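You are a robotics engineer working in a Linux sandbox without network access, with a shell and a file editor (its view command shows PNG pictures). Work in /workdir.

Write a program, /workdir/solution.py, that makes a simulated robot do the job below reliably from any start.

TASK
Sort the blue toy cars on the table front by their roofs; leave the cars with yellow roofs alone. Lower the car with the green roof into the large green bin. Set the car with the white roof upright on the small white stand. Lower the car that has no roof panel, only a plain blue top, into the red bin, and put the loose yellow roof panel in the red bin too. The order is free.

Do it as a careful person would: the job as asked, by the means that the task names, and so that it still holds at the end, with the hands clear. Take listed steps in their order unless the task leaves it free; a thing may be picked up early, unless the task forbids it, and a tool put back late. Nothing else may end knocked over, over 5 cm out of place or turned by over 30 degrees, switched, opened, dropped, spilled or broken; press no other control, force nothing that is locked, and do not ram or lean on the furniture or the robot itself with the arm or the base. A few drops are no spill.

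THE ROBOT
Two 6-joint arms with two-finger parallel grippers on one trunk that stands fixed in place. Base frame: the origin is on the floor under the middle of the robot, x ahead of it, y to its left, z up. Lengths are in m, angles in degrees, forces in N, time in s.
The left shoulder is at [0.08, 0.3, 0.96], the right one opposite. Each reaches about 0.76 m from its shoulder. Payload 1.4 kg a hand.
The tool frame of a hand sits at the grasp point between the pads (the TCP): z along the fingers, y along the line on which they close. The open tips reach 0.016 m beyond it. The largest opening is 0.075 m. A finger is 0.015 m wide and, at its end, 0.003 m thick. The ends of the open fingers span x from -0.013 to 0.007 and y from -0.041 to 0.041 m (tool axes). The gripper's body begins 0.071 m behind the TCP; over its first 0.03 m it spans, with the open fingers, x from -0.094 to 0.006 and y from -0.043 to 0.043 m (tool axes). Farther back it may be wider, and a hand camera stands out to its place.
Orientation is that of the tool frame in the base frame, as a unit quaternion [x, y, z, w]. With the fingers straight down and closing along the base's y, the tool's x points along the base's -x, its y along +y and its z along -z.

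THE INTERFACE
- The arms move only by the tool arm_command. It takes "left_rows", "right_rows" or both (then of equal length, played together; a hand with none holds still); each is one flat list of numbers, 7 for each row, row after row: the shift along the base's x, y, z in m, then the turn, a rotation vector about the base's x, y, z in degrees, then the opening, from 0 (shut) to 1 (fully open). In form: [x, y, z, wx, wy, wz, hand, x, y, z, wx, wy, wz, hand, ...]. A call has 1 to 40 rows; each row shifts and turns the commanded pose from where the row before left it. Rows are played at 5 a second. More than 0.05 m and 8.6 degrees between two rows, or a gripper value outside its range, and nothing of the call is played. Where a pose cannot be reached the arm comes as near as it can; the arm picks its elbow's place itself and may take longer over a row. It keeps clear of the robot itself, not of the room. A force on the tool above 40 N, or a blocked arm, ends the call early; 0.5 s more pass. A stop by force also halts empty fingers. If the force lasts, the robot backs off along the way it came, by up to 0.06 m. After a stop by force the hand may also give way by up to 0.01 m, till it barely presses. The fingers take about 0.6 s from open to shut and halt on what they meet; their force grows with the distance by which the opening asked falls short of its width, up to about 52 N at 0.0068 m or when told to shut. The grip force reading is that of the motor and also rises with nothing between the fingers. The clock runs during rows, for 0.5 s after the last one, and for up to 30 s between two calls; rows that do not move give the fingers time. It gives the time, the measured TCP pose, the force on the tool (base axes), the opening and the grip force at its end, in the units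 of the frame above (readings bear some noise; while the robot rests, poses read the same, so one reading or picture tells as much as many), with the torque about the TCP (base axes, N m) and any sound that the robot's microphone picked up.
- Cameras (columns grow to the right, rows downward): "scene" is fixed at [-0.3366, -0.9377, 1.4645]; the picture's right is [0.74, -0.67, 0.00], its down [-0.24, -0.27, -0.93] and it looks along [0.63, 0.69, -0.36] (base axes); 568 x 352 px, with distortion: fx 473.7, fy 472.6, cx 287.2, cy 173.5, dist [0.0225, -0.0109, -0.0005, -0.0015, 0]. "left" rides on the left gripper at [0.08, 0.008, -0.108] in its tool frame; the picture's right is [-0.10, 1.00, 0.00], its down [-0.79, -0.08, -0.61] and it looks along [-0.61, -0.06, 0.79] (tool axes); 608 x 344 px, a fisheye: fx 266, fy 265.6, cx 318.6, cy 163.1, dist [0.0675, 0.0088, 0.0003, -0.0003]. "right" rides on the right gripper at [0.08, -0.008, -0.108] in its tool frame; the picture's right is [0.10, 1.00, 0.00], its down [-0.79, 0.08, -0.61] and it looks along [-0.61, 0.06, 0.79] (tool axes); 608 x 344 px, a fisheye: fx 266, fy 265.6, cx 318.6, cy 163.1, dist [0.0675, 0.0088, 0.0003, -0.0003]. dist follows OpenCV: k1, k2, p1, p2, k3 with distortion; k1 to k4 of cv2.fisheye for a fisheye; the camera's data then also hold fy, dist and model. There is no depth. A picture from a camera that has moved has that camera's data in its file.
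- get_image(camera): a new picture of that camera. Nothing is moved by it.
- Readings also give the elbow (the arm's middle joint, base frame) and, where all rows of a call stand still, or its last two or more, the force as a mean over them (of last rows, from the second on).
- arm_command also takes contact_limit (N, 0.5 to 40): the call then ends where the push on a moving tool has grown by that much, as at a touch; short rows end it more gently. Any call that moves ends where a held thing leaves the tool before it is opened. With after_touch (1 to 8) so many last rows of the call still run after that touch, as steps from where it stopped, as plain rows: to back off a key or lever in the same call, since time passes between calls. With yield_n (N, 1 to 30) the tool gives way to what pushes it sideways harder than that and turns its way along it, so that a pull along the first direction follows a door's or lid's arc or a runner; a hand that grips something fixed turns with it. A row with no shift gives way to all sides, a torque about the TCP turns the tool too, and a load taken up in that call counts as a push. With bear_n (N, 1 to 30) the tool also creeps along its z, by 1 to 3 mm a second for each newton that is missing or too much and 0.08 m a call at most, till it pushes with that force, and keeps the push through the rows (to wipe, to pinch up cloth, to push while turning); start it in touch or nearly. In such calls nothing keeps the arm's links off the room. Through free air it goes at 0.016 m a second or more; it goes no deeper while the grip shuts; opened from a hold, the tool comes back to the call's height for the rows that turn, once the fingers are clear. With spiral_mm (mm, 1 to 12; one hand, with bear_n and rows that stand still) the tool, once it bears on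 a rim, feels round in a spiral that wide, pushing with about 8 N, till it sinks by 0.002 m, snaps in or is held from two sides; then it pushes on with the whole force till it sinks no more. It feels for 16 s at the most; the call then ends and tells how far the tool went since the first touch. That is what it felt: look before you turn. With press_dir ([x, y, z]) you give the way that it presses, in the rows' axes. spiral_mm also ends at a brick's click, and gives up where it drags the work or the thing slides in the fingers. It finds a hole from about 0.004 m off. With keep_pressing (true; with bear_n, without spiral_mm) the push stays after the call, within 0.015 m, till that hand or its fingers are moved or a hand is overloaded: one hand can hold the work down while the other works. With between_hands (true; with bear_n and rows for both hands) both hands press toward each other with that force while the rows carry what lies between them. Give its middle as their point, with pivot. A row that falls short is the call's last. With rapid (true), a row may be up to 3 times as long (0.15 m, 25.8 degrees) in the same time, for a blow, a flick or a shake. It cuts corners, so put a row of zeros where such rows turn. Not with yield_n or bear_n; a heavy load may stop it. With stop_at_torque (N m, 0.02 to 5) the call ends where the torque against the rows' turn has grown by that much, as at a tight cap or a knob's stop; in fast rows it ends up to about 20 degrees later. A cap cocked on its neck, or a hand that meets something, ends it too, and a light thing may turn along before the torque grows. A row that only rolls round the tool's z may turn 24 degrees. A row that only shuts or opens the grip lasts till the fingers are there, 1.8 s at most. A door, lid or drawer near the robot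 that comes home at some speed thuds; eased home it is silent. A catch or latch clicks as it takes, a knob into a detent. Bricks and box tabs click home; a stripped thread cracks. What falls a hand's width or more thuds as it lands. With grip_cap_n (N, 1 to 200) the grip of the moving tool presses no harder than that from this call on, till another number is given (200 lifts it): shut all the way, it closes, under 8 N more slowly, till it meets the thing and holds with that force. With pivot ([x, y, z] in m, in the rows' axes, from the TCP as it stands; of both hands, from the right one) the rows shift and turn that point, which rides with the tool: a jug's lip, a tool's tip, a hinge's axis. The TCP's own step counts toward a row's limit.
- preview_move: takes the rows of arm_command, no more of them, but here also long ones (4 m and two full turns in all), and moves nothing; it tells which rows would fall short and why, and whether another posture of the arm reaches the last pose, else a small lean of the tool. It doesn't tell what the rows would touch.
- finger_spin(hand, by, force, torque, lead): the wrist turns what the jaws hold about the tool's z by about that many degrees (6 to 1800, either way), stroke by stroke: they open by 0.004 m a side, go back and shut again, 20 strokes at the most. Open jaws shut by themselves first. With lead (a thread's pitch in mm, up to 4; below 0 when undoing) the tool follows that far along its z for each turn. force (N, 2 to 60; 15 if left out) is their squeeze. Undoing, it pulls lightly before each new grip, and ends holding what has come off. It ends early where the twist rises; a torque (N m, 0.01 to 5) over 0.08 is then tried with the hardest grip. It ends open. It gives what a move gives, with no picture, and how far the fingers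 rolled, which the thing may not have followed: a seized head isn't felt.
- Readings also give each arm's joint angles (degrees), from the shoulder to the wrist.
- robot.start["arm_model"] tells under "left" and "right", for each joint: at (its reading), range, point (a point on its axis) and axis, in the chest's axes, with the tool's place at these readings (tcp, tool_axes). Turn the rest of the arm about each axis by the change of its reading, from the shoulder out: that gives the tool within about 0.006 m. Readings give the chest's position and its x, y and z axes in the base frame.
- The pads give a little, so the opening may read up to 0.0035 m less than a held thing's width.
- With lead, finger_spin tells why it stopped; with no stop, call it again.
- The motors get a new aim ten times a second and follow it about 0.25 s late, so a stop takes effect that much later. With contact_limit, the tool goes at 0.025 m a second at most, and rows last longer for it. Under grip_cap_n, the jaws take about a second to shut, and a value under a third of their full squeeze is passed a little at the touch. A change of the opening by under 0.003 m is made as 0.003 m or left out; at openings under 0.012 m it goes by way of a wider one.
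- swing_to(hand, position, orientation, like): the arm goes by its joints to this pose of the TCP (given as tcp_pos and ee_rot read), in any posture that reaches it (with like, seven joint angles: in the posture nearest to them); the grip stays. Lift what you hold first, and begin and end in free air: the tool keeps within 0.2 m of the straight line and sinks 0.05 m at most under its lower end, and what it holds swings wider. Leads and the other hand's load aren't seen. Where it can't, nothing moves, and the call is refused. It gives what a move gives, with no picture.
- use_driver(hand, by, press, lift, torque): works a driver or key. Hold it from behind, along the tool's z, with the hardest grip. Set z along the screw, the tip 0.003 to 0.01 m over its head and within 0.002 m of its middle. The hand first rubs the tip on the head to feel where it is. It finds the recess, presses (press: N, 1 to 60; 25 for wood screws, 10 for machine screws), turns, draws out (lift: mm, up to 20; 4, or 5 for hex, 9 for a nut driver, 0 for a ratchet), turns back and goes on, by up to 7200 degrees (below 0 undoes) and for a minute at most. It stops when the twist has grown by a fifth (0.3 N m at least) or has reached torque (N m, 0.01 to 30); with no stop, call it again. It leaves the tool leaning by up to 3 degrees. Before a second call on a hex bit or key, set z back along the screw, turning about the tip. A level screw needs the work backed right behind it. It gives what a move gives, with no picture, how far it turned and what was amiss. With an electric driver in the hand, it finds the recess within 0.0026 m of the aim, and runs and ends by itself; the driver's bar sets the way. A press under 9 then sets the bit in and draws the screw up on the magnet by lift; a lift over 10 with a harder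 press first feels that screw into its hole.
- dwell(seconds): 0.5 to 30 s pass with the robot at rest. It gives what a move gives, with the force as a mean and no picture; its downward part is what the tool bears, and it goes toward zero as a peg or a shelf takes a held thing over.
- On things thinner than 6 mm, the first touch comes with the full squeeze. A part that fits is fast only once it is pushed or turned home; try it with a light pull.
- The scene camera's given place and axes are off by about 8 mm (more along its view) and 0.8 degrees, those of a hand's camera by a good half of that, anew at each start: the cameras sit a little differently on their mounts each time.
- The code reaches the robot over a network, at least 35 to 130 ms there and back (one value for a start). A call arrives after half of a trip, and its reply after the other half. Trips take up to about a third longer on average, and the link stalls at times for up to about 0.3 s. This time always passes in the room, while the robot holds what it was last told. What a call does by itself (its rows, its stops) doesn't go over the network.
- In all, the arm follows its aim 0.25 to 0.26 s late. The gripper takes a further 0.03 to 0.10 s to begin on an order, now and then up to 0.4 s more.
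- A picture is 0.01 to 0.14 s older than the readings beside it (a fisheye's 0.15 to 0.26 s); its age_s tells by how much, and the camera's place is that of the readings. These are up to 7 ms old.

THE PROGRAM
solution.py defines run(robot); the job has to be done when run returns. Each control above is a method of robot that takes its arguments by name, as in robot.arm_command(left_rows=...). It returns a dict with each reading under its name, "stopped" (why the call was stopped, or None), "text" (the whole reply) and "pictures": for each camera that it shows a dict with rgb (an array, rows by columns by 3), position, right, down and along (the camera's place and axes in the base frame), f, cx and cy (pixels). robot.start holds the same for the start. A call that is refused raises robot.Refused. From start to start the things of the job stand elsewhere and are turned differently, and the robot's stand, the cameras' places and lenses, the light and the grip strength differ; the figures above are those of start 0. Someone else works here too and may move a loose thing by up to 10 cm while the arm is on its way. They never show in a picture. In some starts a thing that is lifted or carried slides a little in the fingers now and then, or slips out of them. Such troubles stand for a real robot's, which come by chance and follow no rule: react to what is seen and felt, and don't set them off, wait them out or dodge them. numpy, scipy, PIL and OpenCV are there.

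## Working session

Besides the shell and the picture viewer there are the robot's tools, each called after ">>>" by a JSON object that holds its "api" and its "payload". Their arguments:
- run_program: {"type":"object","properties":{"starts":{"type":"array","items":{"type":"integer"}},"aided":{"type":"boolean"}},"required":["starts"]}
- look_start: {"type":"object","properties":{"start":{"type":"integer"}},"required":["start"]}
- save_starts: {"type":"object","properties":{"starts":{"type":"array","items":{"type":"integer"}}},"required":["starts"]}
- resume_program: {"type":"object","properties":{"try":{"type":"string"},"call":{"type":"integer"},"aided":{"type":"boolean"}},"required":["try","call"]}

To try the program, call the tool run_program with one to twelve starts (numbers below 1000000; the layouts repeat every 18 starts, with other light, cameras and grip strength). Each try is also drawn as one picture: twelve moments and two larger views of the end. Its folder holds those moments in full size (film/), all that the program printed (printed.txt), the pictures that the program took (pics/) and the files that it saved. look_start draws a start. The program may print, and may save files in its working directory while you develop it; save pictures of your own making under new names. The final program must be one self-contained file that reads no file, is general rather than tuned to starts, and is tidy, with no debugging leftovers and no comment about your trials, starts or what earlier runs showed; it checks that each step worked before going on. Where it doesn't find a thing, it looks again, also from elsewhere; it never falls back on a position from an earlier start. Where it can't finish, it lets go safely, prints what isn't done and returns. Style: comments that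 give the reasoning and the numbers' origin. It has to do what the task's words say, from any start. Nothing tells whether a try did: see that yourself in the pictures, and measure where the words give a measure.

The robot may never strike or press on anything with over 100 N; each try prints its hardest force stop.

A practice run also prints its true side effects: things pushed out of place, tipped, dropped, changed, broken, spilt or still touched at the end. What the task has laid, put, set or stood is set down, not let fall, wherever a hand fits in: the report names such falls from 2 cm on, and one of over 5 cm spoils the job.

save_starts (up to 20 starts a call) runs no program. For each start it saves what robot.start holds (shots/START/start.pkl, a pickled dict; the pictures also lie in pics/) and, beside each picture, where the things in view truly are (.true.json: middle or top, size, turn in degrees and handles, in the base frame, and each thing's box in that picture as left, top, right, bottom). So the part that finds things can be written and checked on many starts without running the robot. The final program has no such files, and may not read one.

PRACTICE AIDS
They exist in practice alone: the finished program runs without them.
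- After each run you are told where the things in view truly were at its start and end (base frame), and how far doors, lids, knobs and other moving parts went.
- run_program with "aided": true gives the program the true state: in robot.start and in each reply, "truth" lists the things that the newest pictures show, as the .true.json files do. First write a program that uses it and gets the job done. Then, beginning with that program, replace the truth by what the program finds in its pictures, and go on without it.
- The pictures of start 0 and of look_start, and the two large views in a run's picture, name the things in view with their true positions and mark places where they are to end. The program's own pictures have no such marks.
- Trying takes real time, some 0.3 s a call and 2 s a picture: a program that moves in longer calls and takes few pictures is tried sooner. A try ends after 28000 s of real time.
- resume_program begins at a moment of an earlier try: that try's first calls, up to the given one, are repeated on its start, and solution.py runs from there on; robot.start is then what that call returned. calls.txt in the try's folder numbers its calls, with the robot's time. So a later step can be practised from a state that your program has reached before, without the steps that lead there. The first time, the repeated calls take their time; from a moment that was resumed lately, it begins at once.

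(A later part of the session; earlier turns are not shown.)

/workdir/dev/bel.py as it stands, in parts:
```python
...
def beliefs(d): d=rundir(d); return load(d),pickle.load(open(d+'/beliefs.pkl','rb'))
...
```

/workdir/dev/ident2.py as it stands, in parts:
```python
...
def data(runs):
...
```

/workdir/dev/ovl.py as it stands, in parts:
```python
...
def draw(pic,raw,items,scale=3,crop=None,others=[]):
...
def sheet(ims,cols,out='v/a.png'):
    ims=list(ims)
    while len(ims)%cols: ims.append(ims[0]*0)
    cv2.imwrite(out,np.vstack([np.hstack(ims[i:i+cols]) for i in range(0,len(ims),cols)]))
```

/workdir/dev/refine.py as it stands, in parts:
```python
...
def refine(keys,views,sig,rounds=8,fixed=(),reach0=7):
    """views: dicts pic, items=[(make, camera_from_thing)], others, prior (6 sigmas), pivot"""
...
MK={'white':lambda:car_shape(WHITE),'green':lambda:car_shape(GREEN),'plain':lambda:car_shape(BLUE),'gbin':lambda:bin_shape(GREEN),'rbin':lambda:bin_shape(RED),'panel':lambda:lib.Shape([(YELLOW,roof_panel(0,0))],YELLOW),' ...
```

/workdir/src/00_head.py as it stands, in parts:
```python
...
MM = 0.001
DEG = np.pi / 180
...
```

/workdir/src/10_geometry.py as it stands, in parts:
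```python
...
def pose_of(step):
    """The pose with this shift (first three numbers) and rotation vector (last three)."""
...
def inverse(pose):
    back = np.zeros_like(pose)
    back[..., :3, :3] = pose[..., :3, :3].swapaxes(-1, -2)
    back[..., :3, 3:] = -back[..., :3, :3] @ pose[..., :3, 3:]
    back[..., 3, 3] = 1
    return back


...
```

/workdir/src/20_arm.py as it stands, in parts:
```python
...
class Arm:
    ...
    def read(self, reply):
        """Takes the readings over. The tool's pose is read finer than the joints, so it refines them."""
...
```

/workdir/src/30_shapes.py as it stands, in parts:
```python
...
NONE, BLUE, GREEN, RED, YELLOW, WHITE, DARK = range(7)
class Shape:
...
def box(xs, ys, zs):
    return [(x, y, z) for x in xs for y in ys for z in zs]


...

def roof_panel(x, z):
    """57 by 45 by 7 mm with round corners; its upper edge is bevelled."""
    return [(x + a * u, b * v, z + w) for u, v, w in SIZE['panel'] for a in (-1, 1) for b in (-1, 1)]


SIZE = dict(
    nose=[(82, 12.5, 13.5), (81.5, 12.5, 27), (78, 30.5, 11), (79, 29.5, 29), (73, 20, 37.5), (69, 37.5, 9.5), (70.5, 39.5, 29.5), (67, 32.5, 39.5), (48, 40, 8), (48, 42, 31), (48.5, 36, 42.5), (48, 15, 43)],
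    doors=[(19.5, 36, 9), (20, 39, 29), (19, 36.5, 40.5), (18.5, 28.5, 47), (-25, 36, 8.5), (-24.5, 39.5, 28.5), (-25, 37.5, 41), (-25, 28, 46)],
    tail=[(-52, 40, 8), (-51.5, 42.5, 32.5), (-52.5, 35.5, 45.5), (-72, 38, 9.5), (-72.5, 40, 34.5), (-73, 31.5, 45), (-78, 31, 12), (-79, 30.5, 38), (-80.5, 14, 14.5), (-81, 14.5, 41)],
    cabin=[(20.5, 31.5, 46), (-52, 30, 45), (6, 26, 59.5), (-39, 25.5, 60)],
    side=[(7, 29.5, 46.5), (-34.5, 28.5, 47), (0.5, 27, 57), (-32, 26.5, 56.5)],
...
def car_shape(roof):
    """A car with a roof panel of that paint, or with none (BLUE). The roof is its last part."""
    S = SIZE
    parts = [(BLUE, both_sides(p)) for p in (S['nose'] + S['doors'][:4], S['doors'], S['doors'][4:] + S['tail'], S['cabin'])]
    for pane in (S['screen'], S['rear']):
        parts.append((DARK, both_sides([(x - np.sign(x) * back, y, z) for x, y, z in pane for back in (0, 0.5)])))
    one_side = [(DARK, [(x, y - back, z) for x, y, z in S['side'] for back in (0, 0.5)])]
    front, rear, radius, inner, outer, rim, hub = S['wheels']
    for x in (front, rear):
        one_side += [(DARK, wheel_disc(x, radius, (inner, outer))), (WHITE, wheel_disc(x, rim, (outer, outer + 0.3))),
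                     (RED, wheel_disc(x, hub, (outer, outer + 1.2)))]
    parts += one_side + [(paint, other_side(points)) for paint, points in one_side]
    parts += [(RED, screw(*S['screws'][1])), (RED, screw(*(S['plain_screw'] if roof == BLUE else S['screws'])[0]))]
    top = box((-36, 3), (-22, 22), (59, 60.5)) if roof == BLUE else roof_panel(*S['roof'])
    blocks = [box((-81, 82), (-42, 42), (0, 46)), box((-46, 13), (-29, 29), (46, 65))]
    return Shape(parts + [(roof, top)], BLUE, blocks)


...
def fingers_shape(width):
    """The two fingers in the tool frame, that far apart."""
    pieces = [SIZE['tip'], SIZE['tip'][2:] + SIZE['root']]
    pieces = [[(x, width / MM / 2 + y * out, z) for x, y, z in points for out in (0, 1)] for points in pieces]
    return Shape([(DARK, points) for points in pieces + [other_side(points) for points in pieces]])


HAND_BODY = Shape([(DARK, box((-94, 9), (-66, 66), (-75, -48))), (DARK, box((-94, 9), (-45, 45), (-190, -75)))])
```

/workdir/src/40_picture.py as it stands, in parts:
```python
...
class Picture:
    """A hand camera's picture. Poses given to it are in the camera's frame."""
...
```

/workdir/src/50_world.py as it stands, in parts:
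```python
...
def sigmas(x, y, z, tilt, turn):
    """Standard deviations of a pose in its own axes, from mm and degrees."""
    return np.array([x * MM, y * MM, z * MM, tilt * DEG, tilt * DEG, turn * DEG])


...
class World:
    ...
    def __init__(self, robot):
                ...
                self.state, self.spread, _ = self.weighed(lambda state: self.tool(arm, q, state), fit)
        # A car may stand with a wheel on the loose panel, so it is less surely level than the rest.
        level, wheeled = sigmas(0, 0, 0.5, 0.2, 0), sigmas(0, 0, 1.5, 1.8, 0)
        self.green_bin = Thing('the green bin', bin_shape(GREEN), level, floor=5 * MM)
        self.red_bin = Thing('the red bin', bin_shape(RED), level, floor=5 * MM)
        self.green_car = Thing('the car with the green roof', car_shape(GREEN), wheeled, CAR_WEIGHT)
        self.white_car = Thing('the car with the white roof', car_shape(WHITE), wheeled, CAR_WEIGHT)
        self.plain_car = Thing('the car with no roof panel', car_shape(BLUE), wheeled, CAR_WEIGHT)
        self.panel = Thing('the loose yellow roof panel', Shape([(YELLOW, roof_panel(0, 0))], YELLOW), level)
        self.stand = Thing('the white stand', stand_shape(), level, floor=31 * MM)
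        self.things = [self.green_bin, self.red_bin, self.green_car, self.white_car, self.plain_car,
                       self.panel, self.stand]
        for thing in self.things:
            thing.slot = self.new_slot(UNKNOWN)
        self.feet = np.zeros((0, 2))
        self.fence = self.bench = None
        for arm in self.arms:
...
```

```bash
cd /workdir && cat dev/lib.py dev/bel.py dev/crop.py dev/camtruth.py dev/ident2.py; cat runs/013_start0/trace.txt; ls runs/013_start0
```

```text
import sys,pickle,glob,types,os
sys.path.insert(0,'/workdir/dev')
def source(upto='99'):
    return ''.join(open(f).read() for f in sorted(glob.glob('/workdir/src/*.py')) if os.path.basename(f)[:2]<=upto)
open('/tmp/sol_%d.py'%os.getpid(),'w').write(source())
exec(compile(source(),'/tmp/sol_%d.py'%os.getpid(),'exec'))
np.set_printoptions(precision=2,suppress=True,linewidth=190)
def load(d):
    log=pickle.load(open((d if '/' in d else 'runs/'+d)+'/rec.pkl','rb'))
    for n,k,r in log:
        if isinstance(r,dict):
            for p in (r.get('pictures') or {}).values(): p['rgb']=cv2.imdecode(p['rgb'],1)
    return log
class Refused(Exception): pass
def fake(start): return types.SimpleNamespace(start=start,Refused=Refused)
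import sys; sys.path.insert(0,'/workdir/dev')
from lib import *
from ovl import *
SH=dict(gbin=bin_shape(GREEN),rbin=bin_shape(RED),green=car_shape(GREEN),white=car_shape(WHITE),plain=car_shape(BLUE),panel=Shape([(YELLOW,roof_panel(0,0))],YELLOW),stand=stand_shape())
def rundir(d): return glob.glob('/workdir/runs/'+d+'*')[0]
def beliefs(d): d=rundir(d); return load(d),pickle.load(open(d+'/beliefs.pkl','rb'))
if __name__=='__main__':
    # bel.py cols scale run:idx,idx   (negative scale: no overlay)
    cols=int(sys.argv[1]); sc=float(sys.argv[2]); ims=[]
    for a in sys.argv[3:]:
        d,idx=a.split(':'); log,B=beliefs(d)
        for i in map(int,idx.split(',')):
            n,hand,things,cam,tools,seen,widths=B[i]; data=log[n][2]['pictures'][hand]; pic=Picture(data); back=inverse(cam)
            items=[(SH[k],back@P) for k,(P,h) in things.items()]+[(fingers_shape(max(w,2e-4)),back@T) for w,T in zip(widths,tools)]
            im=draw(pic,data['rgb'],items if sc>0 else [],abs(sc),others=[(HAND_BODY,back@T) for T in tools])
            cv2.putText(im,'%s #%d %s %s'%(d,i,hand[0],' '.join(seen)),(5,im.shape[0]-8),0,0.55,(0,255,255),2); ims.append(im)
    sheet(ims,cols)
import sys; sys.path.insert(0,'/workdir/dev')
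from bel import *
# crop.py thing cols scale w h run:idx,..   (negative scale: no overlay)
th=sys.argv[1]; cols=int(sys.argv[2]); sc=float(sys.argv[3]); W,H=int(sys.argv[4]),int(sys.argv[5]); ims=[]
for a in sys.argv[6:]:
    d,idx=a.split(':'); log,B=beliefs(d)
    for i in map(int,idx.split(',')):
        n,hand,things,cam,tools,seen,widths=B[i]; data=log[n][2]['pictures'][hand]; pic=Picture(data); back=inverse(cam)
        items={k:(SH[k],back@P) for k,(P,h) in things.items()}; rob=[(fingers_shape(max(w,2e-4)),back@T) for w,T in zip(widths,tools)]
        im=draw(pic,data['rgb'],[items[th]] if sc>0 else [],abs(sc),others=[v for k,v in items.items() if k!=th]+rob)
        c=(pic.pixels(moved(items[th][1],SH[th].middle[None]))[0]*abs(sc)).astype(int).clip([0,0],im.shape[1::-1])
        im=np.pad(im,((H,H),(W,W),(0,0)))[c[1]+H//2:c[1]+H//2+H,c[0]+W//2:c[0]+W//2+W].copy(); cv2.putText(im,'#%d'%i,(5,18),0,0.6,(0,255,255),2); ims.append(im)
sheet(ims,cols)
# true camera pose for each look of aided runs, from fits to things at their true poses -> RUN/cams.pkl
import sys; sys.path.insert(0,'/workdir/dev')
from bel import *
KIND=dict(gbin='good parts bin',rbin='reject bin',green='toy car',white='toy car',plain='toy car',panel='car roof',stand='car stand')
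ZC=dict(gbin=0.0625,rbin=0.0625,green=0.0345,white=0.0345,plain=0.0345,panel=0.0035,stand=0.038)
def match(k,P,T):
    c=moved(P,np.array([[0,0,ZC[k]]]))[0]; C=[t for t in T if t['name']==KIND[k]]
    if not C: return None,None
    t=min(C,key=lambda t:norm(np.array(t.get('centre',t.get('top')))-c)); e=c-t.get('centre',t.get('top'))
    return (t,e) if norm(e)<0.04 else (None,None)
def true_pose(k,P,t):
    c=t.get('centre',t.get('top')); m=180 if k in('stand','panel') else 360; h=t['yaw']-90
    h+=m*round((heading_of(P)/DEG-h)/m); z=c[2]-ZC[k]
    return upright(c[0],c[1],min((0.85,0.855,0.881),key=lambda v:abs(v-z)),h*DEG)
def solve(d):
    log,B=beliefs(d); arms={h:Arm(fake(log[0][2]),h) for h in HANDS}; rng=np.random.default_rng(0); out=[]; known={}; last={h:np.zeros(6) for h in HANDS}; k0=0
    for i,(n,hand,things,cam,tools,seen,widths) in enumerate(B):
        for j in range(k0,n):
            if log[j][0]=='arm_command':
                for h,a in arms.items():
                    q=a.q; a.read(log[j][2]); last[h]=np.where(np.abs(a.q-q)>0.1*DEG,np.sign(a.q-q),last[h])
        k0=n
        r=log[n][2]; pic=Picture(r['pictures'][hand]); back=inverse(cam); rows=[]
        items={k:(SH[k],back@P) for k,(P,h) in things.items()}
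        rob=[(fingers_shape(max(w,2e-4)),back@T) for w,T in zip(widths,tools)]+[(HAND_BODY,back@T) for T in tools]
        held=[k for k,(P,h) in things.items() if h==hand]
        for k,(P,h) in things.items():
            t,e=match(k,P,r['truth'])
            if h or t is None or t.get('tilt') or k=='panel' or norm(items[k][1][:3,3])>0.6: continue
            f=pic.fit(*items[k],np.diag(sigmas(5,5,4,1.2,1.5)**2),[v for j,v in items.items() if j!=k]+rob,rng)
            if f is None or f.agreement<(0.45 if k=='stand' else 0.7) or f.points<25: continue
            S=np.diag(sigmas(0.5,0.5,0.3,0.1,0.35)**2); W=np.linalg.inv(np.linalg.cholesky(f.rows@S@f.rows.T+np.eye(6)))
            rows.append((W@f.rows,W@f.values,f.pose,true_pose(k,P,t)))
        if not rows: continue
        def mis(x):
            b=inverse(cam@pose_of(x)); return joined(x/sigmas(100,100,100,20,20),*[step_of(inverse(fp)@b@T)@R.T-v for R,v,fp,T in rows])
        x,c=minimise(mis,[np.zeros(6)],8); x=x[0]; J=(mis(x+1e-6*np.eye(6))-mis(x[None]))/1e-6
        C=cam@pose_of(x)
        if c[0]>12*len(rows): continue
        out.append(dict(i=i,hand=hand,q=arms[hand].q,cam=C,L=np.linalg.cholesky(J@J.T).T,load=2.1*bool(held and held!=['panel']),side=last[hand],n=len(rows),err=x))
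    pickle.dump((log[0][2],out),open(rundir(d)+'/cams.pkl','wb')); print(d,len(out),'of',len(B))
if __name__=='__main__':
    for d in sys.argv[1:]: solve(d)
import sys; sys.path.insert(0,'/workdir/dev')
from bel import *
from scipy.optimize import least_squares
def torques(a,q,load):
    "gravity torque per joint: link weights (N) at rough centres, and the load at the TCP"
    L=a.links(q); ax=(L[...,:3,:3]@a.axes[...,None])[...,0]; pt=moved(L,a.points[:,None])[...,0,:]; T=L[...,5,:,:]@a.home_tool
    def tq(c,upto): return (np.cross(c[...,None,:]-pt,[0,0,-1.])*ax).sum(-1)*(np.arange(6)<=upto)
    hand=moved(T,np.array([[-0.044,0,-0.10]]))[...,0,:]
    own=12*tq((pt[...,1,:]+pt[...,2,:])/2,1)+10*tq((pt[...,2,:]+pt[...,3,:])/2,2)+4*tq(pt[...,4,:],3)+8*tq(hand,5)
    return own,tq(T[...,:3,3],5)*load[...,None]
def data(runs):
    G=[]
    for d in runs:
        st,out=pickle.load(open(rundir(d)+'/cams.pkl','rb'))
        for h in HANDS:
            o=[e for e in out if e['hand']==h]
            if len(o)<8: continue
            a=Arm(fake(st),h); g={k:np.array([e[k] for e in o]) for k in('q','cam','L','load','side','i')}; g['arm']=a; g['name']=d+h[0]
            g['own'],g['ext']=torques(a,g['q'],g['load']); G.append(g)
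    return G
def fit(g,feats,floor=sigmas(0.5,0.5,0.5,0.1,0.1)):
    "feats: list of (name, [N,6] joint pattern, prior sigma)"
    a=g['arm']; F=np.array([f[1] for f in feats]); sg=np.concatenate([CAMERA_MOUNT,sigmas(8,8,8,1,1),[f[2] for f in feats]])
    W=np.linalg.cholesky(np.linalg.inv(np.linalg.inv(g['L'].swapaxes(1,2)@g['L'])+np.diag(floor**2))).swapaxes(1,2)
    def err(x):
        x=x*sg; return step_of(inverse(g['cam'])@upright(*a.points[1],0)@pose_of(x[6:12]*BASE)@upright(*-a.points[1],0)@a.tool(g['q']+np.tensordot(x[12:],F,1))@a.mount@pose_of(x[:6]))
    r=least_squares(lambda x:np.concatenate([(W@err(x)[...,None]).ravel(),x]),np.zeros(len(sg)),loss='soft_l1',f_scale=2.5)
    return r.x*sg,(r.fun[:-len(sg)].reshape(-1,6)**2).sum(1),err(r.x)
BASE=0
def feats(g,kinds):
    E=np.eye(6); one=np.ones((len(g['q']),1)); out=[('off',one*E[j],3*DEG) for j in range(6)]
    for k in kinds:
        for j in range(6):
            pat={'own':g['own'],'ext':g['ext'],'tot':g['own']+g['ext'],'side':g['side'],'sign':np.tanh((g['own']+g['ext'])/0.1),'gain':g['q']-g['q'].mean(0),'sin':np.sin(g['q']),'cos':np.cos(g['q'])}[k]
            out.append((k,pat*E[j],dict(own=[.3,.3,.3,3,3,3][j],ext=[.5,.5,.5,5,5,5][j],tot=[.3,.3,.3,3,3,3][j],side=0.5,sign=1,gain=1,sin=1,cos=1)[k]*DEG))
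    return out
if __name__=='__main__':
    for g in data(sys.argv[1:]):
        print(g['name'],len(g['q']))
        for BASE,kinds in((np.array([1,1,1,0,0,0]),[]),(np.array([0,0,0,1,1,1]),[]),(1,[]),(1,['side']),(1,['ext']),(1,['tot']),(1,['sign'])):
            x,chi,e=fit(g,feats(g,kinds)); print('  ',BASE,kinds,'chi %.1f max %.0f #%d'%(np.minimum(chi,50).mean(),chi.max(),g['i'][chi.argmax()]),*(x[12:]/DEG).reshape(-1,6).round(1),*([x[6:9]/MM,x[9:12]/DEG] if np.any(BASE) else []),'mount',(x[:6]/[MM,MM,MM,DEG,DEG,DEG]).round(1))
  look#0 call 4 l tcp [0.267 0.375 1.127] w 75.0 rbin plain green
  look#1 call 6 l tcp [0.31  0.232 1.142] w 75.0 rbin plain green
  look#2 call 8 l tcp [0.314 0.044 1.118] w 75.0 plain green stand
  look#3 call 10 l tcp [0.484 0.073 1.066] w 75.0 green stand gbin
  look#4 call 13 r tcp [ 0.264 -0.375  1.12 ] w 75.0 gbin green plain white
  look#5 call 15 r tcp [ 0.303 -0.243  1.144] w 75.0 gbin white green plain
  look#6 call 17 r tcp [ 0.32  -0.044  1.117] w 75.0 gbin rbin green plain stand
  look#7 call 19 r tcp [ 0.478 -0.069  1.071] w 75.0 gbin rbin plain stand
  look#8 call 22 r tcp [ 0.388 -0.117  1.012] w 75.0 gbin green rbin plain stand
plan green right cost 8 width 57 lean 13  -> 
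  look#9 call 25 l tcp [0.338 0.009 1.073] w 75.0 gbin plain green stand panel
TAKE green
  look#10 call 30 r tcp [ 0.482 -0.102  0.965] w 75.0 green rbin plain stand panel
  look#11 call 36 r tcp [ 0.481 -0.102  0.917] w 75.0 gbin green rbin plain panel
  look#12 call 39 r tcp [ 0.481 -0.103  0.943] w 55.9 green rbin plain panel
SET_DOWN green
  look#13 call 41 r tcp [ 0.502 -0.265  1.065] w 55.9 gbin green white rbin stand plain
  look#14 call 42 l tcp [0.339 0.007 1.073] w 75.0 gbin plain green stand panel
  look#15 call 50 r tcp [ 0.504 -0.257  0.951] w 55.9 gbin green white stand plain
  look#16 call 51 l tcp [0.339 0.007 1.073] w 75.0 gbin plain stand panel
  look#17 call 54 r tcp [ 0.504 -0.257  0.926] w 55.9 gbin green plain
  look#18 call 57 r tcp [ 0.503 -0.255  0.96 ] w 67.8 gbin green white stand plain panel
  look#19 call 60 l tcp [0.424 0.144 1.01 ] w 75.0 rbin plain gbin stand panel
plan plain left cost 3 width 52 lean 28 bench -> 
plan plain left cost 1 width 52 lean 33  -> bench
TAKE plain
  look#20 call 63 l tcp [0.506 0.102 0.966] w 75.0 rbin plain gbin stand panel
  look#21 call 71 l tcp [0.506 0.099 0.915] w 75.0 rbin plain gbin stand panel
  look#22 call 76 l tcp [0.509 0.102 0.918] w 75.0 rbin plain gbin stand panel
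  look#23 call 80 l tcp [0.507 0.099 0.916] w 75.0 rbin plain gbin stand panel
  look#24 call 83 l tcp [0.508 0.099 0.941] w 50.5 rbin plain gbin stand
SET_DOWN plain
  look#25 call 91 l tcp [ 0.481 -0.08   0.936] w 50.5 plain gbin stand panel
  look#26 call 94 l tcp [ 0.481 -0.076  0.916] w 50.5 gbin plain stand panel
  look#27 call 97 l tcp [ 0.48  -0.075  0.951] w 74.6 gbin plain stand panel
  look#28 call 99 l tcp [0.416 0.102 1.008] w 74.6 rbin gbin plain stand panel
plan panel left cost 1 width 45 lean 29  -> 
  look#29 call 102 r tcp [0.272 0.043 1.069] w 67.8 rbin plain panel
TAKE panel
  look#30 call 105 l tcp [0.489 0.059 0.917] w 74.6 stand plain panel
  look#31 call 108 l tcp [0.487 0.057 0.869] w 74.6 stand plain panel
  look#32 call 116 l tcp [0.487 0.058 0.869] w 74.6 stand plain panel
  look#33 call 124 l tcp [0.487 0.058 0.869] w 74.6 stand plain panel
  look#34 call 132 l tcp [0.487 0.057 0.869] w 74.6 stand plain panel
  look#35 call 135 l tcp [0.482 0.066 0.875] w 43.8 stand plain panel
SET_DOWN panel
  look#36 call 137 l tcp [0.461 0.32  1.011] w 43.8 rbin panel stand plain
  look#37 call 138 r tcp [0.272 0.043 1.068] w 67.8 rbin plain
  look#38 call 141 l tcp [0.468 0.328 0.898] w 43.8 panel
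  look#39 call 142 r tcp [0.272 0.043 1.067] w 67.8 rbin plain
  look#40 call 145 l tcp [0.465 0.326 0.873] w 43.8 rbin
  look#41 call 148 l tcp [0.463 0.326 0.908] w 55.9
  look#42 call 151 l tcp [0.406 0.325 1.021] w 55.9 rbin plain panel
  look#43 call 154 r tcp [ 0.399 -0.105  1.009] w 67.8 gbin plain green rbin stand
plan plain left cost 12 width 52 lean 33  -> 
  look#44 call 156 r tcp [ 0.211 -0.049  1.097] w 67.8 rbin plain stand
TAKE plain
  look#45 call 161 l tcp [ 0.479 -0.077  0.963] w 74.8 gbin plain stand
  look#46 call 164 l tcp [ 0.479 -0.077  0.917] w 74.8 gbin plain stand
  look#47 call 167 l tcp [ 0.483 -0.078  0.948] w 50.5 plain gbin stand
SET_DOWN plain
  look#48 call 169 l tcp [0.502 0.331 1.071] w 50.5 plain rbin stand
  look#49 call 170 r tcp [ 0.211 -0.048  1.097] w 67.8 rbin stand plain
  look#50 call 173 l tcp [0.508 0.326 0.957] w 50.5 rbin plain stand
  look#51 call 174 r tcp [ 0.211 -0.048  1.097] w 67.8 rbin stand
  look#52 call 177 l tcp [0.509 0.329 0.93 ] w 50.5 rbin plain
  look#53 call 180 l tcp [0.506 0.328 0.963] w 62.4 rbin plain stand
  look#54 call 183 r tcp [ 0.39  -0.418  1.008] w 67.8 white green stand
plan white right cost 8 width 57 lean 67  -> 
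  look#55 call 186 l tcp [0.593 0.182 1.061] w 62.4 rbin gbin stand
TAKE white
  look#56 call 189 r tcp [ 0.457 -0.427  0.961] w 74.8 gbin white
  look#57 call 193 r tcp [ 0.457 -0.429  0.909] w 74.8 white gbin
  look#58 call 199 r tcp [ 0.458 -0.429  0.911] w 74.8 white gbin
  look#59 call 202 r tcp [ 0.457 -0.429  0.936] w 55.4 white gbin
SET_DOWN white
  look#60 call 204 r tcp [0.677 0.03  0.989] w 55.4 white rbin
  look#61 call 205 l tcp [0.594 0.181 1.06 ] w 62.4 rbin white
  look#62 call 213 r tcp [0.679 0.029 0.975] w 55.4
TROUBLE the car with the white roof is not in the hand as it should be
beliefs.pkl
calls.txt
cams.pkl
film
film.png
pics
printed.txt
rec.pkl
solution.py
trace.txt
```

```bash
cd /workdir && cat dev/refine.py dev/set3.py dev/layouts.py; python dev/layouts.py 2>&1 | head -60
```

```text
"bundle adjustment of SIZE entries and per-view camera corrections"
from set3 import *
import lib, re, copy
def flat(keys): return np.concatenate([np.ravel(SIZE[k]) for k in keys]).astype(float)
def unflat(keys,v):
    i=0
    for k in keys:
        a=np.array(SIZE[k],float); b=v[i:i+a.size].reshape(a.shape); i+=a.size
        SIZE[k]=[tuple(r) for r in b.tolist()] if a.ndim==2 else b.tolist()
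def rawverts(make):
    class Raw:
        def __init__(s,parts,*a,**k): s.v=np.vstack([np.array(p,float) for _,p in parts])*MM
    keep=lib.Shape; lib.Shape=Raw; globals()['Shape']=Raw
    try: return make().v
    finally: lib.Shape=keep; globals()['Shape']=keep
def refine(keys,views,sig,rounds=8,fixed=(),reach0=7):
    """views: dicts pic, items=[(make, camera_from_thing)], others, prior (6 sigmas), pivot"""
    th0=flat(keys); th=th0.copy(); n=len(th); sg=np.full(n,float(sig))
    i=0
    for k in keys:
        for kk,j in fixed:
            if kk==k: sg[i+j]=0.05
        i+=np.size(SIZE[k])
    for v in views: v.setdefault('x',np.zeros(6))
    for it in range(rounds):
        cache={}
        def get(make):
            if make not in cache:
                unflat(keys,th); sh=make(); v0=rawverts(make); D=[]
                for j in range(n):
                    t=th.copy(); t[j]+=0.01; unflat(keys,t); D.append((rawverts(make)-v0)/0.01)
                unflat(keys,th); off=np.cumsum([0]+[len(p) for p in sh.parts])
                idx=np.array([[off[o]+norm(sh.parts[o]-e).argmin() for e in ed] for ed,o in zip(sh.edges,sh.owners)])
                cache[make]=(sh,np.array(D),idx)
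            return cache[make]
        H=np.diag(1/sg**2); g=(th0-th)/sg**2; blocks=[]; R=[]; A=[]
        for v in views:
            pic=v['pic']; M=pose_of(v['x']); items=[(get(mk)[0],M@T) for mk,T in v['items']]; Js=[];rs=[]
            for q,(mk,_) in enumerate(v['items']):
                sh,D,idx=get(mk); T=items[q][1]
                if not D.any() and not v.get('anchor',True): continue
                P,al,pa=pic.outline(sh,T,items[:q]+items[q+1:]+v['others'],3)
                if len(P)<5: continue
                px,ac=pic.edge_pixels(T,P,al); reach=max(3,reach0-it); s,ex=pic.edge_signs(px,ac,pa,reach)
                vote=s/(1+(ex/max(1.5,5-0.7*it))**2)**2; b=vote.argmax(1); r=ex[range(len(b)),b]; w=vote.max(1); r[w<1e-4]=0
                a=sh.edges[:,0]; d=sh.edges[:,1]-a; f=np.clip(((P[:,None]-a)*d).sum(-1)/(d*d).sum(-1),0,1); e=norm(P[:,None]-a-f[...,None]*d).argmin(1); f=f[range(len(e)),e][:,None]
                G=np.stack([((pic.pixels(moved(T,P+1e-5*k))-px)*ac).sum(1)/1e-5 for k in np.eye(3)],1)
                Jt=np.einsum('nk,jnk->nj',G,D[:,idx[e,0]]*(1-f)+D[:,idx[e,1]]*f)
                Jc=((pic.pixels(moved(pose_of(1e-5*np.eye(6))@T,P))-px)*ac).sum(-1).T/1e-5
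                ww=np.sqrt(w)/2.0; Js.append(np.hstack([Jt,Jc])*ww[:,None]); rs.append(r*ww); R.append(r[w>0.1]); A.append((w>0.05)&(np.abs(r)<1.5))
            if not Js: blocks.append(None); continue
            J=np.vstack(Js); r=np.concatenate(rs); B=J.T@J; bb=J.T@r; Pi=np.diag(1/np.array(v['prior'])**2)
            C=np.linalg.inv(B[n:,n:]+Pi); bc=bb[n:]-Pi@v['x']
            H+=B[:n,:n]-B[:n,n:]@C@B[n:,:n]; g+=bb[:n]-B[:n,n:]@C@bc; blocks.append((C,bc,B[n:,:n]))
        d=np.linalg.solve(H,g)*(it>0); th+=d
        for v,bl in zip(views,blocks):
            if bl: v['x']=v['x']+bl[0]@(bl[1]-bl[2]@d)
        print(it,'median px %.2f within1.5 %.2f maxstep %.1f'%(np.median(np.abs(np.concatenate(R))),np.concatenate(A).mean(),np.abs(d).max()),flush=True)
    unflat(keys,np.round(th*2)/2)
def store(keys):
    s=open('/workdir/src/30_shapes.py').read(); a=s.index('SIZE = dict('); b=s.index('\n)\n',a)
    f=lambda v:re.sub(r'\.0\b','',repr(v))
    s=s[:a]+'SIZE = dict(\n'+'\n'.join('    %s=%s,'%(k,f(v)) for k,v in SIZE.items())+s[b:]
    open('/workdir/src/30_shapes.py','w').write(s)
    for k in keys: print(k,f(SIZE[k]))
MK={'white':lambda:car_shape(WHITE),'green':lambda:car_shape(GREEN),'plain':lambda:car_shape(BLUE),'gbin':lambda:bin_shape(GREEN),'rbin':lambda:bin_shape(RED),'panel':lambda:lib.Shape([(YELLOW,roof_panel(0,0))],YELLOW),'stand':stand_shape}
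from ovl import *
from cam import Cam
L,X=pickle.load(open('dev/sfm.pkl','rb'))
bad={25,29,30,31,32,38,43,44,47,48}
def things3(i):
    return {'white':upright(0.475,-0.42,BENCH,np.pi),'green':upright(0.475,-0.095,BENCH,np.pi),'plain':upright(0.4695,0.1615,BENCH,-133.3*DEG),
      'gbin':upright(*((0.534,-0.26) if 6<=i<=51 else (0.505,-0.25)),BENCH,np.pi),'rbin':upright(0.512,0.415,BENCH,120*DEG),'panel':upright(0.488,0.06,BENCH,np.pi),'stand':upright(0.687,0.042,BENCH,55*DEG)}
def shapes():
    return {'white':car_shape(WHITE),'green':car_shape(GREEN),'plain':car_shape(BLUE),'gbin':bin_shape(GREEN),'rbin':bin_shape(RED),'panel':Shape([(YELLOW,roof_panel(0,0))],YELLOW),'stand':stand_shape()}
def view(i):
    l=L[i]; c=Cam(l['pic']); h=l['cam']; T=pose_from(l['read'][h+'_tcp_pos'],Rotation.from_quat(l['read'][h+'_ee_rot']).as_matrix().T)
    m=inverse(pose_from(c.p,c.R.T))@T; c=c.moved(X[i]); C=pose_from(c.p,c.R.T)
    return Picture(l['pic']),l['pic']['rgb'],C,m,l['read'][h+'_gripper_width']
import json,numpy as np
def layout(s):
    T={}
    for c in ['scene','left','right']:
        for t in json.load(open(f'/workdir/shots/{s}/pics/000_{c}.true.json'))['things']:
            T[(t['name'],tuple(t.get('centre',t.get('top'))))]=t
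    L={}
    cars=sorted([(k[1],t) for k,t in T.items() if k[0]=='toy car' and not t.get('tilt',0)>6],key=lambda a:a[0][1])
    for (n,c),t in T.items():
        e=(c[0],c[1],t.get('yaw',0)-90)
        if n=='good parts bin': L['green_bin']=e
        if n=='reject bin': L['red_bin']=e
        if n=='car stand': L['stand']=e
        if n=='car roof' and c[2]<0.87: L['panel']=e
    for n,(c,t) in zip(['white_car','green_car','plain_car'],cars): L[n]=(c[0],c[1],t['yaw']-90)
    return L
STARTS=[0,1,2,3,4,5,6,7,8,9,10,47,12,13,14,15,16,17]
if __name__=='__main__':
    for s in STARTS:
        L=layout(s); print(s,len(L),*['%s(%.3f %.3f %.0f)'%(k[:7],*L[k]) for k in('plain_car','red_bin','green_bin','stand') if k in L])
0 7 plain_c(0.508 0.109 -204) red_bin(0.487 0.335 -171) green_b(0.505 -0.250 -180) stand(0.687 0.042 -125)
1 7 plain_c(0.561 0.118 -114) red_bin(0.682 0.392 -46) green_b(0.604 -0.255 0) stand(0.787 0.042 -125)
2 7 plain_c(0.490 0.113 -172) red_bin(0.498 0.354 -75) green_b(0.505 -0.250 -180) stand(0.687 0.042 -125)
3 7 plain_c(0.470 0.161 -133) red_bin(0.512 0.415 -240) green_b(0.505 -0.250 -180) stand(0.687 0.042 -125)
4 7 plain_c(0.481 0.142 -85) red_bin(0.474 0.431 -89) green_b(0.505 -0.250 -180) stand(0.687 0.042 -125)
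5 7 plain_c(0.530 0.109 -23) red_bin(0.543 0.399 -260) green_b(0.505 -0.250 -180) stand(0.687 0.042 -125)
6 7 plain_c(0.415 0.104 -115) red_bin(0.529 0.346 -21) green_b(0.455 -0.250 -180) stand(0.637 0.042 -125)
7 7 plain_c(0.414 0.157 26) red_bin(0.527 0.476 -187) green_b(0.505 -0.200 -180) stand(0.687 0.092 -125)
8 7 plain_c(0.483 0.137 -182) red_bin(0.472 0.352 -103) green_b(0.506 -0.297 -180) stand(0.687 -0.008 -125)
9 7 plain_c(0.441 0.133 -9) red_bin(0.482 0.400 73) green_b(0.490 -0.243 -5) stand(0.637 0.042 -125)
10 7 plain_c(0.479 0.158 -36) red_bin(0.593 0.416 -159) green_b(0.505 -0.250 -180) stand(0.687 0.042 -125)
47 7 plain_c(0.422 0.150 37) red_bin(0.480 0.334 -179) green_b(0.468 -0.247 -10) stand(0.637 0.042 -125)
12 7 plain_c(0.498 0.143 -58) red_bin(0.507 0.371 -183) green_b(0.551 -0.239 -179) stand(0.687 0.042 -125)
13 7 plain_c(0.468 0.162 -155) red_bin(0.505 0.394 20) green_b(0.505 -0.300 -180) stand(0.687 -0.008 -125)
14 7 plain_c(0.496 0.145 51) red_bin(0.518 0.412 -97) green_b(0.555 -0.200 -180) stand(0.737 0.092 -125)
15 7 plain_c(0.479 0.155 -190) red_bin(0.587 0.433 18) green_b(0.539 -0.265 -180) stand(0.687 0.042 -125)
16 7 plain_c(0.507 0.210 -30) red_bin(0.488 0.446 -12) green_b(0.505 -0.200 -180) stand(0.687 0.092 -125)
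17 7 plain_c(0.488 0.174 -189) red_bin(0.537 0.418 -114) green_b(0.505 -0.200 -180) stand(0.687 0.092 -125)
```

```bash
cd /workdir && export OMP_NUM_THREADS=1 && cat dev/ovl.py && python dev/crop.py panel 3 -4 520 400 013_start0:28,30,31,35,36,38
```

```text
from lib import *
COL=np.array([(255,255,255),(255,128,0),(0,255,0),(0,0,255),(0,255,255),(255,255,255),(0,0,0)])
def draw(pic,raw,items,scale=3,crop=None,others=[]):
    im=cv2.resize(raw[...,::-1],None,fx=scale,fy=scale,interpolation=cv2.INTER_CUBIC); allp=[]
    for i,(sh,pose) in enumerate(items):
        pts,al,pa=pic.outline(sh,pose,[o for j,o in enumerate(items) if j!=i]+others,2.5)
        if not len(pts): continue
        px,ac=pic.edge_pixels(pose,pts,al); allp.append(px)
        sg,ex=pic.edge_signs(px,ac,pa,4); ok=((sg>0.2)&(np.abs(ex)<2.0)).any(1)
        for p,o,q in zip(px,ok,pa): cv2.circle(im,tuple(np.round(((p+0.5)*scale-0.5)*4).astype(int)),5,((0,255,0) if q.any() else (255,255,0)) if o else (255,0,255),-1,cv2.LINE_AA,2)
    if crop is not None and allp:
        p=allp[0]; c=((p.min(0)+p.max(0))/2*scale).astype(int); im=np.pad(im,((crop[1],crop[1]),(crop[0],crop[0]),(0,0)))
        im=im[c[1]+crop[1]//2:c[1]+crop[1]//2+crop[1],c[0]+crop[0]//2:c[0]+crop[0]//2+crop[0]]
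    return im
def sheet(ims,cols,out='v/a.png'):
    ims=list(ims)
    while len(ims)%cols: ims.append(ims[0]*0)
    cv2.imwrite(out,np.vstack([np.hstack(ims[i:i+cols]) for i in range(0,len(ims),cols)]))
```

View /workdir/v/a.png

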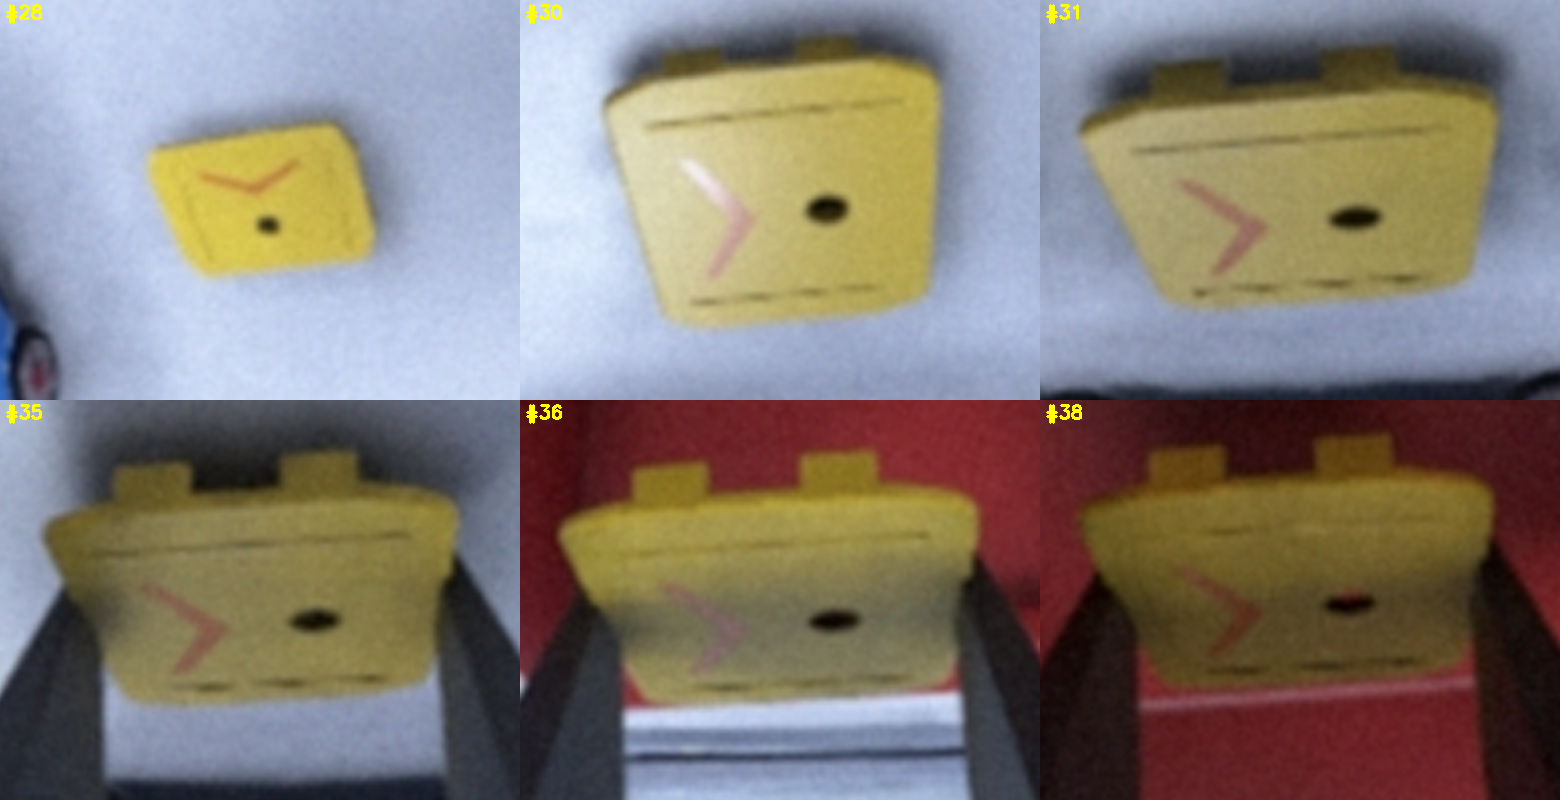

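```bash
cd /workdir && export OMP_NUM_THREADS=1 && python - <<'E'
import re
s=open('src/30_shapes.py').read()
s=s.replace('''def roof_panel(x, z):
    """57 by 45 by 7 mm with round corners; its upper edge is bevelled."""
    return [(x + a * u, b * v, z + w) for u, v, w in SIZE['panel'] for a in (-1, 1) for b in (-1, 1)]
''','''def roof_panel(paint, x, z):
    """The parts of a panel: four tabs, and on them a thin plate of 45 by 57 mm with round corners."""
    near, far, inner, outer, high = SIZE['tabs']
    signs = [(a, b) for a in (-1, 1) for b in (-1, 1)]
    tabs = [box((x + a * near, x + a * far), (b * inner, b * outer), (z, z + high)) for a, b in signs]
    plate = [(x + a * u, b * v, z + w) for u, v, w in SIZE['panel'] for a, b in signs]
    return [(paint, points) for points in tabs + [plate]]
''')
s=re.sub(r"    panel=\[.*\n","    panel=[(22.5, 23, 4), (20.5, 26.5, 4), (15, 28.5, 4), (22, 22.5, 6), (20, 26, 6), (15, 28, 6), (19, 12, 7)],\n    tabs=[5, 13, 26, 27.5, 4.5],\n",s)
s=s.replace('''    top = box((-36, 3), (-22, 22), (59, 60.5)) if roof == BLUE else roof_panel(*S['roof'])
''','''    parts += [(BLUE, box((-36, 3), (-22, 22), (59, 60.5)))] if roof == BLUE else roof_panel(roof, *S['roof'])
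''').replace("return Shape(parts + [(roof, top)], BLUE, blocks)","return Shape(parts, BLUE, blocks)")
open('src/30_shapes.py','w').write(s)
for f in ('src/50_world.py','dev/bel.py','dev/set3.py','dev/refine.py'):
    s=open(f).read(); s=s.replace('[(YELLOW, roof_panel(0, 0))]','roof_panel(YELLOW, 0, 0)').replace('[(YELLOW,roof_panel(0,0))]','roof_panel(YELLOW,0,0)'); open(f,'w').write(s)
E
cat > dev/rf2.py <<'E'
import sys; sys.path.insert(0,'/workdir/dev')
from refine import *
from bel import beliefs
def views_of(d,idx,names,prior=sigmas(4,4,4,1.5,1.5)):
    log,B=beliefs(d); V=[]
    for i in idx:
        n,hand,things,cam,tools,seen,widths=B[i]; data=log[n][2]['pictures'][hand]; back=inverse(cam)
        rob=[(fingers_shape(max(w,2e-4)),back@T) for w,T in zip(widths,tools)]+[(HAND_BODY,back@T) for T in tools]
        V.append(dict(pic=Picture(data),raw=data['rgb'],items=[(MK[k],back@P) for k,(P,h) in things.items() if k in names],others=rob+[(MK[k](),back@P) for k,(P,h) in things.items() if k not in names],prior=prior))
    return V
def show(V,cols,sc,crop):
    sheet([draw(v['pic'],v['raw'],[(mk(),pose_of(v['x'])@T) for mk,T in v['items']],sc,crop,v['others']) for v in V],cols)
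if __name__=='__main__':
    V=views_of('013_start0',[19,28,29,30,31,34,35,36,38,42],['panel'])
    refine(['panel','tabs'],V,1.2,10,fixed=[('panel',0),('panel',7)])
    print(SIZE['panel'],SIZE['tabs']); print(np.array([v['x'] for v in V])/[MM,MM,MM,DEG,DEG,DEG])
    show([V[i] for i in (1,3,4,6,7,8)],3,4,(520,400))
E
python dev/rf2.py
```

```text
0 median px 0.83 within1.5 0.70 maxstep 0.0
1 median px 0.51 within1.5 0.83 maxstep 1.1
2 median px 0.27 within1.5 0.87 maxstep 0.6
3 median px 0.23 within1.5 0.88 maxstep 0.2
4 median px 0.21 within1.5 0.89 maxstep 0.2
5 median px 0.20 within1.5 0.89 maxstep 0.1
6 median px 0.19 within1.5 0.88 maxstep 0.1
7 median px 0.19 within1.5 0.88 maxstep 0.2
8 median px 0.20 within1.5 0.88 maxstep 0.2
9 median px 0.19 within1.5 0.89 maxstep 0.1
[(22.5, 23.0, 4.0), (20.5, 26.0, 4.5), (14.5, 28.5, 4.5), (23.0, 22.5, 5.0), (20.0, 25.5, 5.5), (15.0, 28.0, 5.5), (19.0, 12.0, 7.0)] [5.0, 13.0, 26.5, 28.0, 4.5]
[[ 0.05  0.11  0.17  0.04  0.06  0.04]
 [-0.03  0.16  1.25  0.06 -0.04  0.27]
 [-0.14  0.33  0.61 -0.01 -0.05  0.1 ]
 [-0.6   0.38 -0.69  0.04  0.16  0.05]
 [-1.16  0.31 -0.29 -0.    0.42  0.16]
 [-0.96  1.25  0.08  0.31  0.32  0.22]
 [-2.47  0.29 -0.78 -0.15  0.86  0.3 ]
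 [-2.63  0.73 -1.16 -0.02  0.96  0.12]
 [ 0.44 -0.07  2.39 -0.38 -0.15  0.17]
 [ 0.08  0.19 -1.29  0.03 -0.08  0.06]]
```

View /workdir/v/a.png

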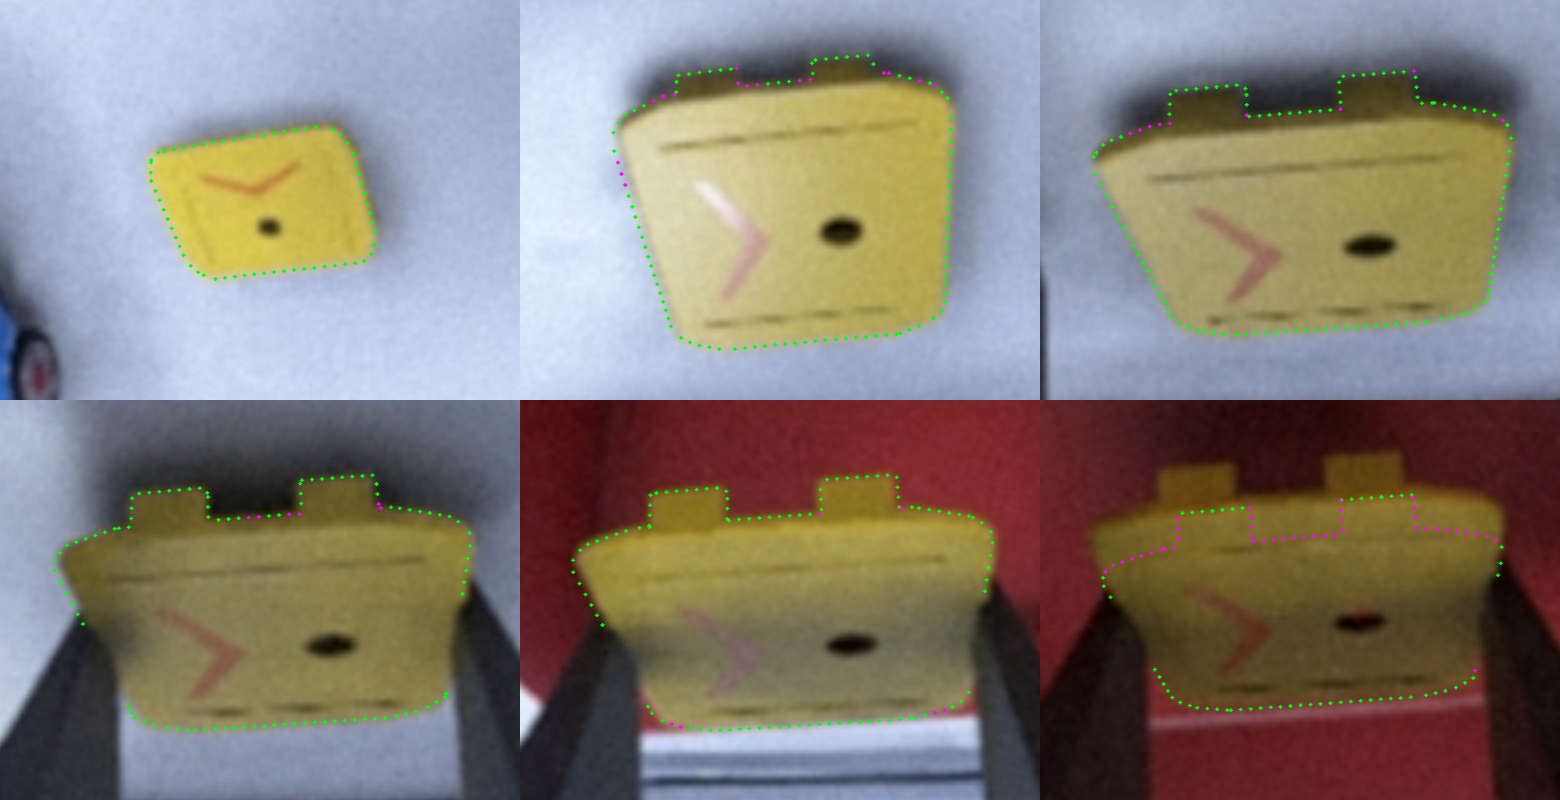

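```bash
cd /workdir && export OMP_NUM_THREADS=1 && python - <<'E'
import re
s=open('src/30_shapes.py').read()
s=re.sub(r"    panel=\[.*\n    tabs.*\n","    panel=[(22.5, 23, 4), (20.5, 26, 4.5), (14.5, 28.5, 4.5), (22.5, 22.5, 5.5), (20, 25.5, 5.5), (15, 28, 5.5), (19, 12, 7)],\n    tabs=[5, 13, 26.5, 28, 4.5],\n",s)
open('src/30_shapes.py','w').write(s)
E
cat > dev/rf3.py <<'E'
import sys; sys.path.insert(0,'/workdir/dev')
from rf2 import *
V=views_of('013_start0',[8,10,11,12,13],['green'])+views_of('013_start0',[54,56,57,58,59,60],['white'])+views_of('013_start0',[20,21,24,45,46,47],['plain'])+views_of('013_start14',[8,10,11],['green'])
K=['roof','cabin','side','screws','plain_screw','screen','rear']
refine(K,V,1.0,8)
for k in K: print(k,SIZE[k])
show([V[i] for i in (1,2,3,6,7,9,12,13,15)],3,2.2,(520,400))
E
python dev/rf3.py
```

```text
0 median px 0.60 within1.5 0.78 maxstep 0.0
1 median px 0.53 within1.5 0.79 maxstep 1.4
2 median px 0.38 within1.5 0.83 maxstep 0.5
3 median px 0.32 within1.5 0.85 maxstep 0.1
4 median px 0.31 within1.5 0.85 maxstep 0.2
5 median px 0.28 within1.5 0.85 maxstep 0.2
6 median px 0.27 within1.5 0.84 maxstep 0.1
7 median px 0.26 within1.5 0.84 maxstep 0.1
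roof [-18.5, 57.5]
cabin [(20.0, 31.5, 45.5), (-52.0, 30.0, 45.0), (5.5, 25.0, 60.5), (-39.0, 25.0, 60.0)]
side [(7.0, 29.5, 46.5), (-34.5, 28.5, 47.0), (0.5, 27.0, 57.0), (-32.0, 26.5, 56.5)]
screws [(-24.0, 64.5), (33.0, 47.0)]
plain_screw [(-24.5, 65.5)]
screen [(18.5, 24.0, 47.0), (8.0, 20.5, 57.0)]
rear [(-52.5, 24.0, 46.0), (-39.0, 20.0, 58.0)]
```

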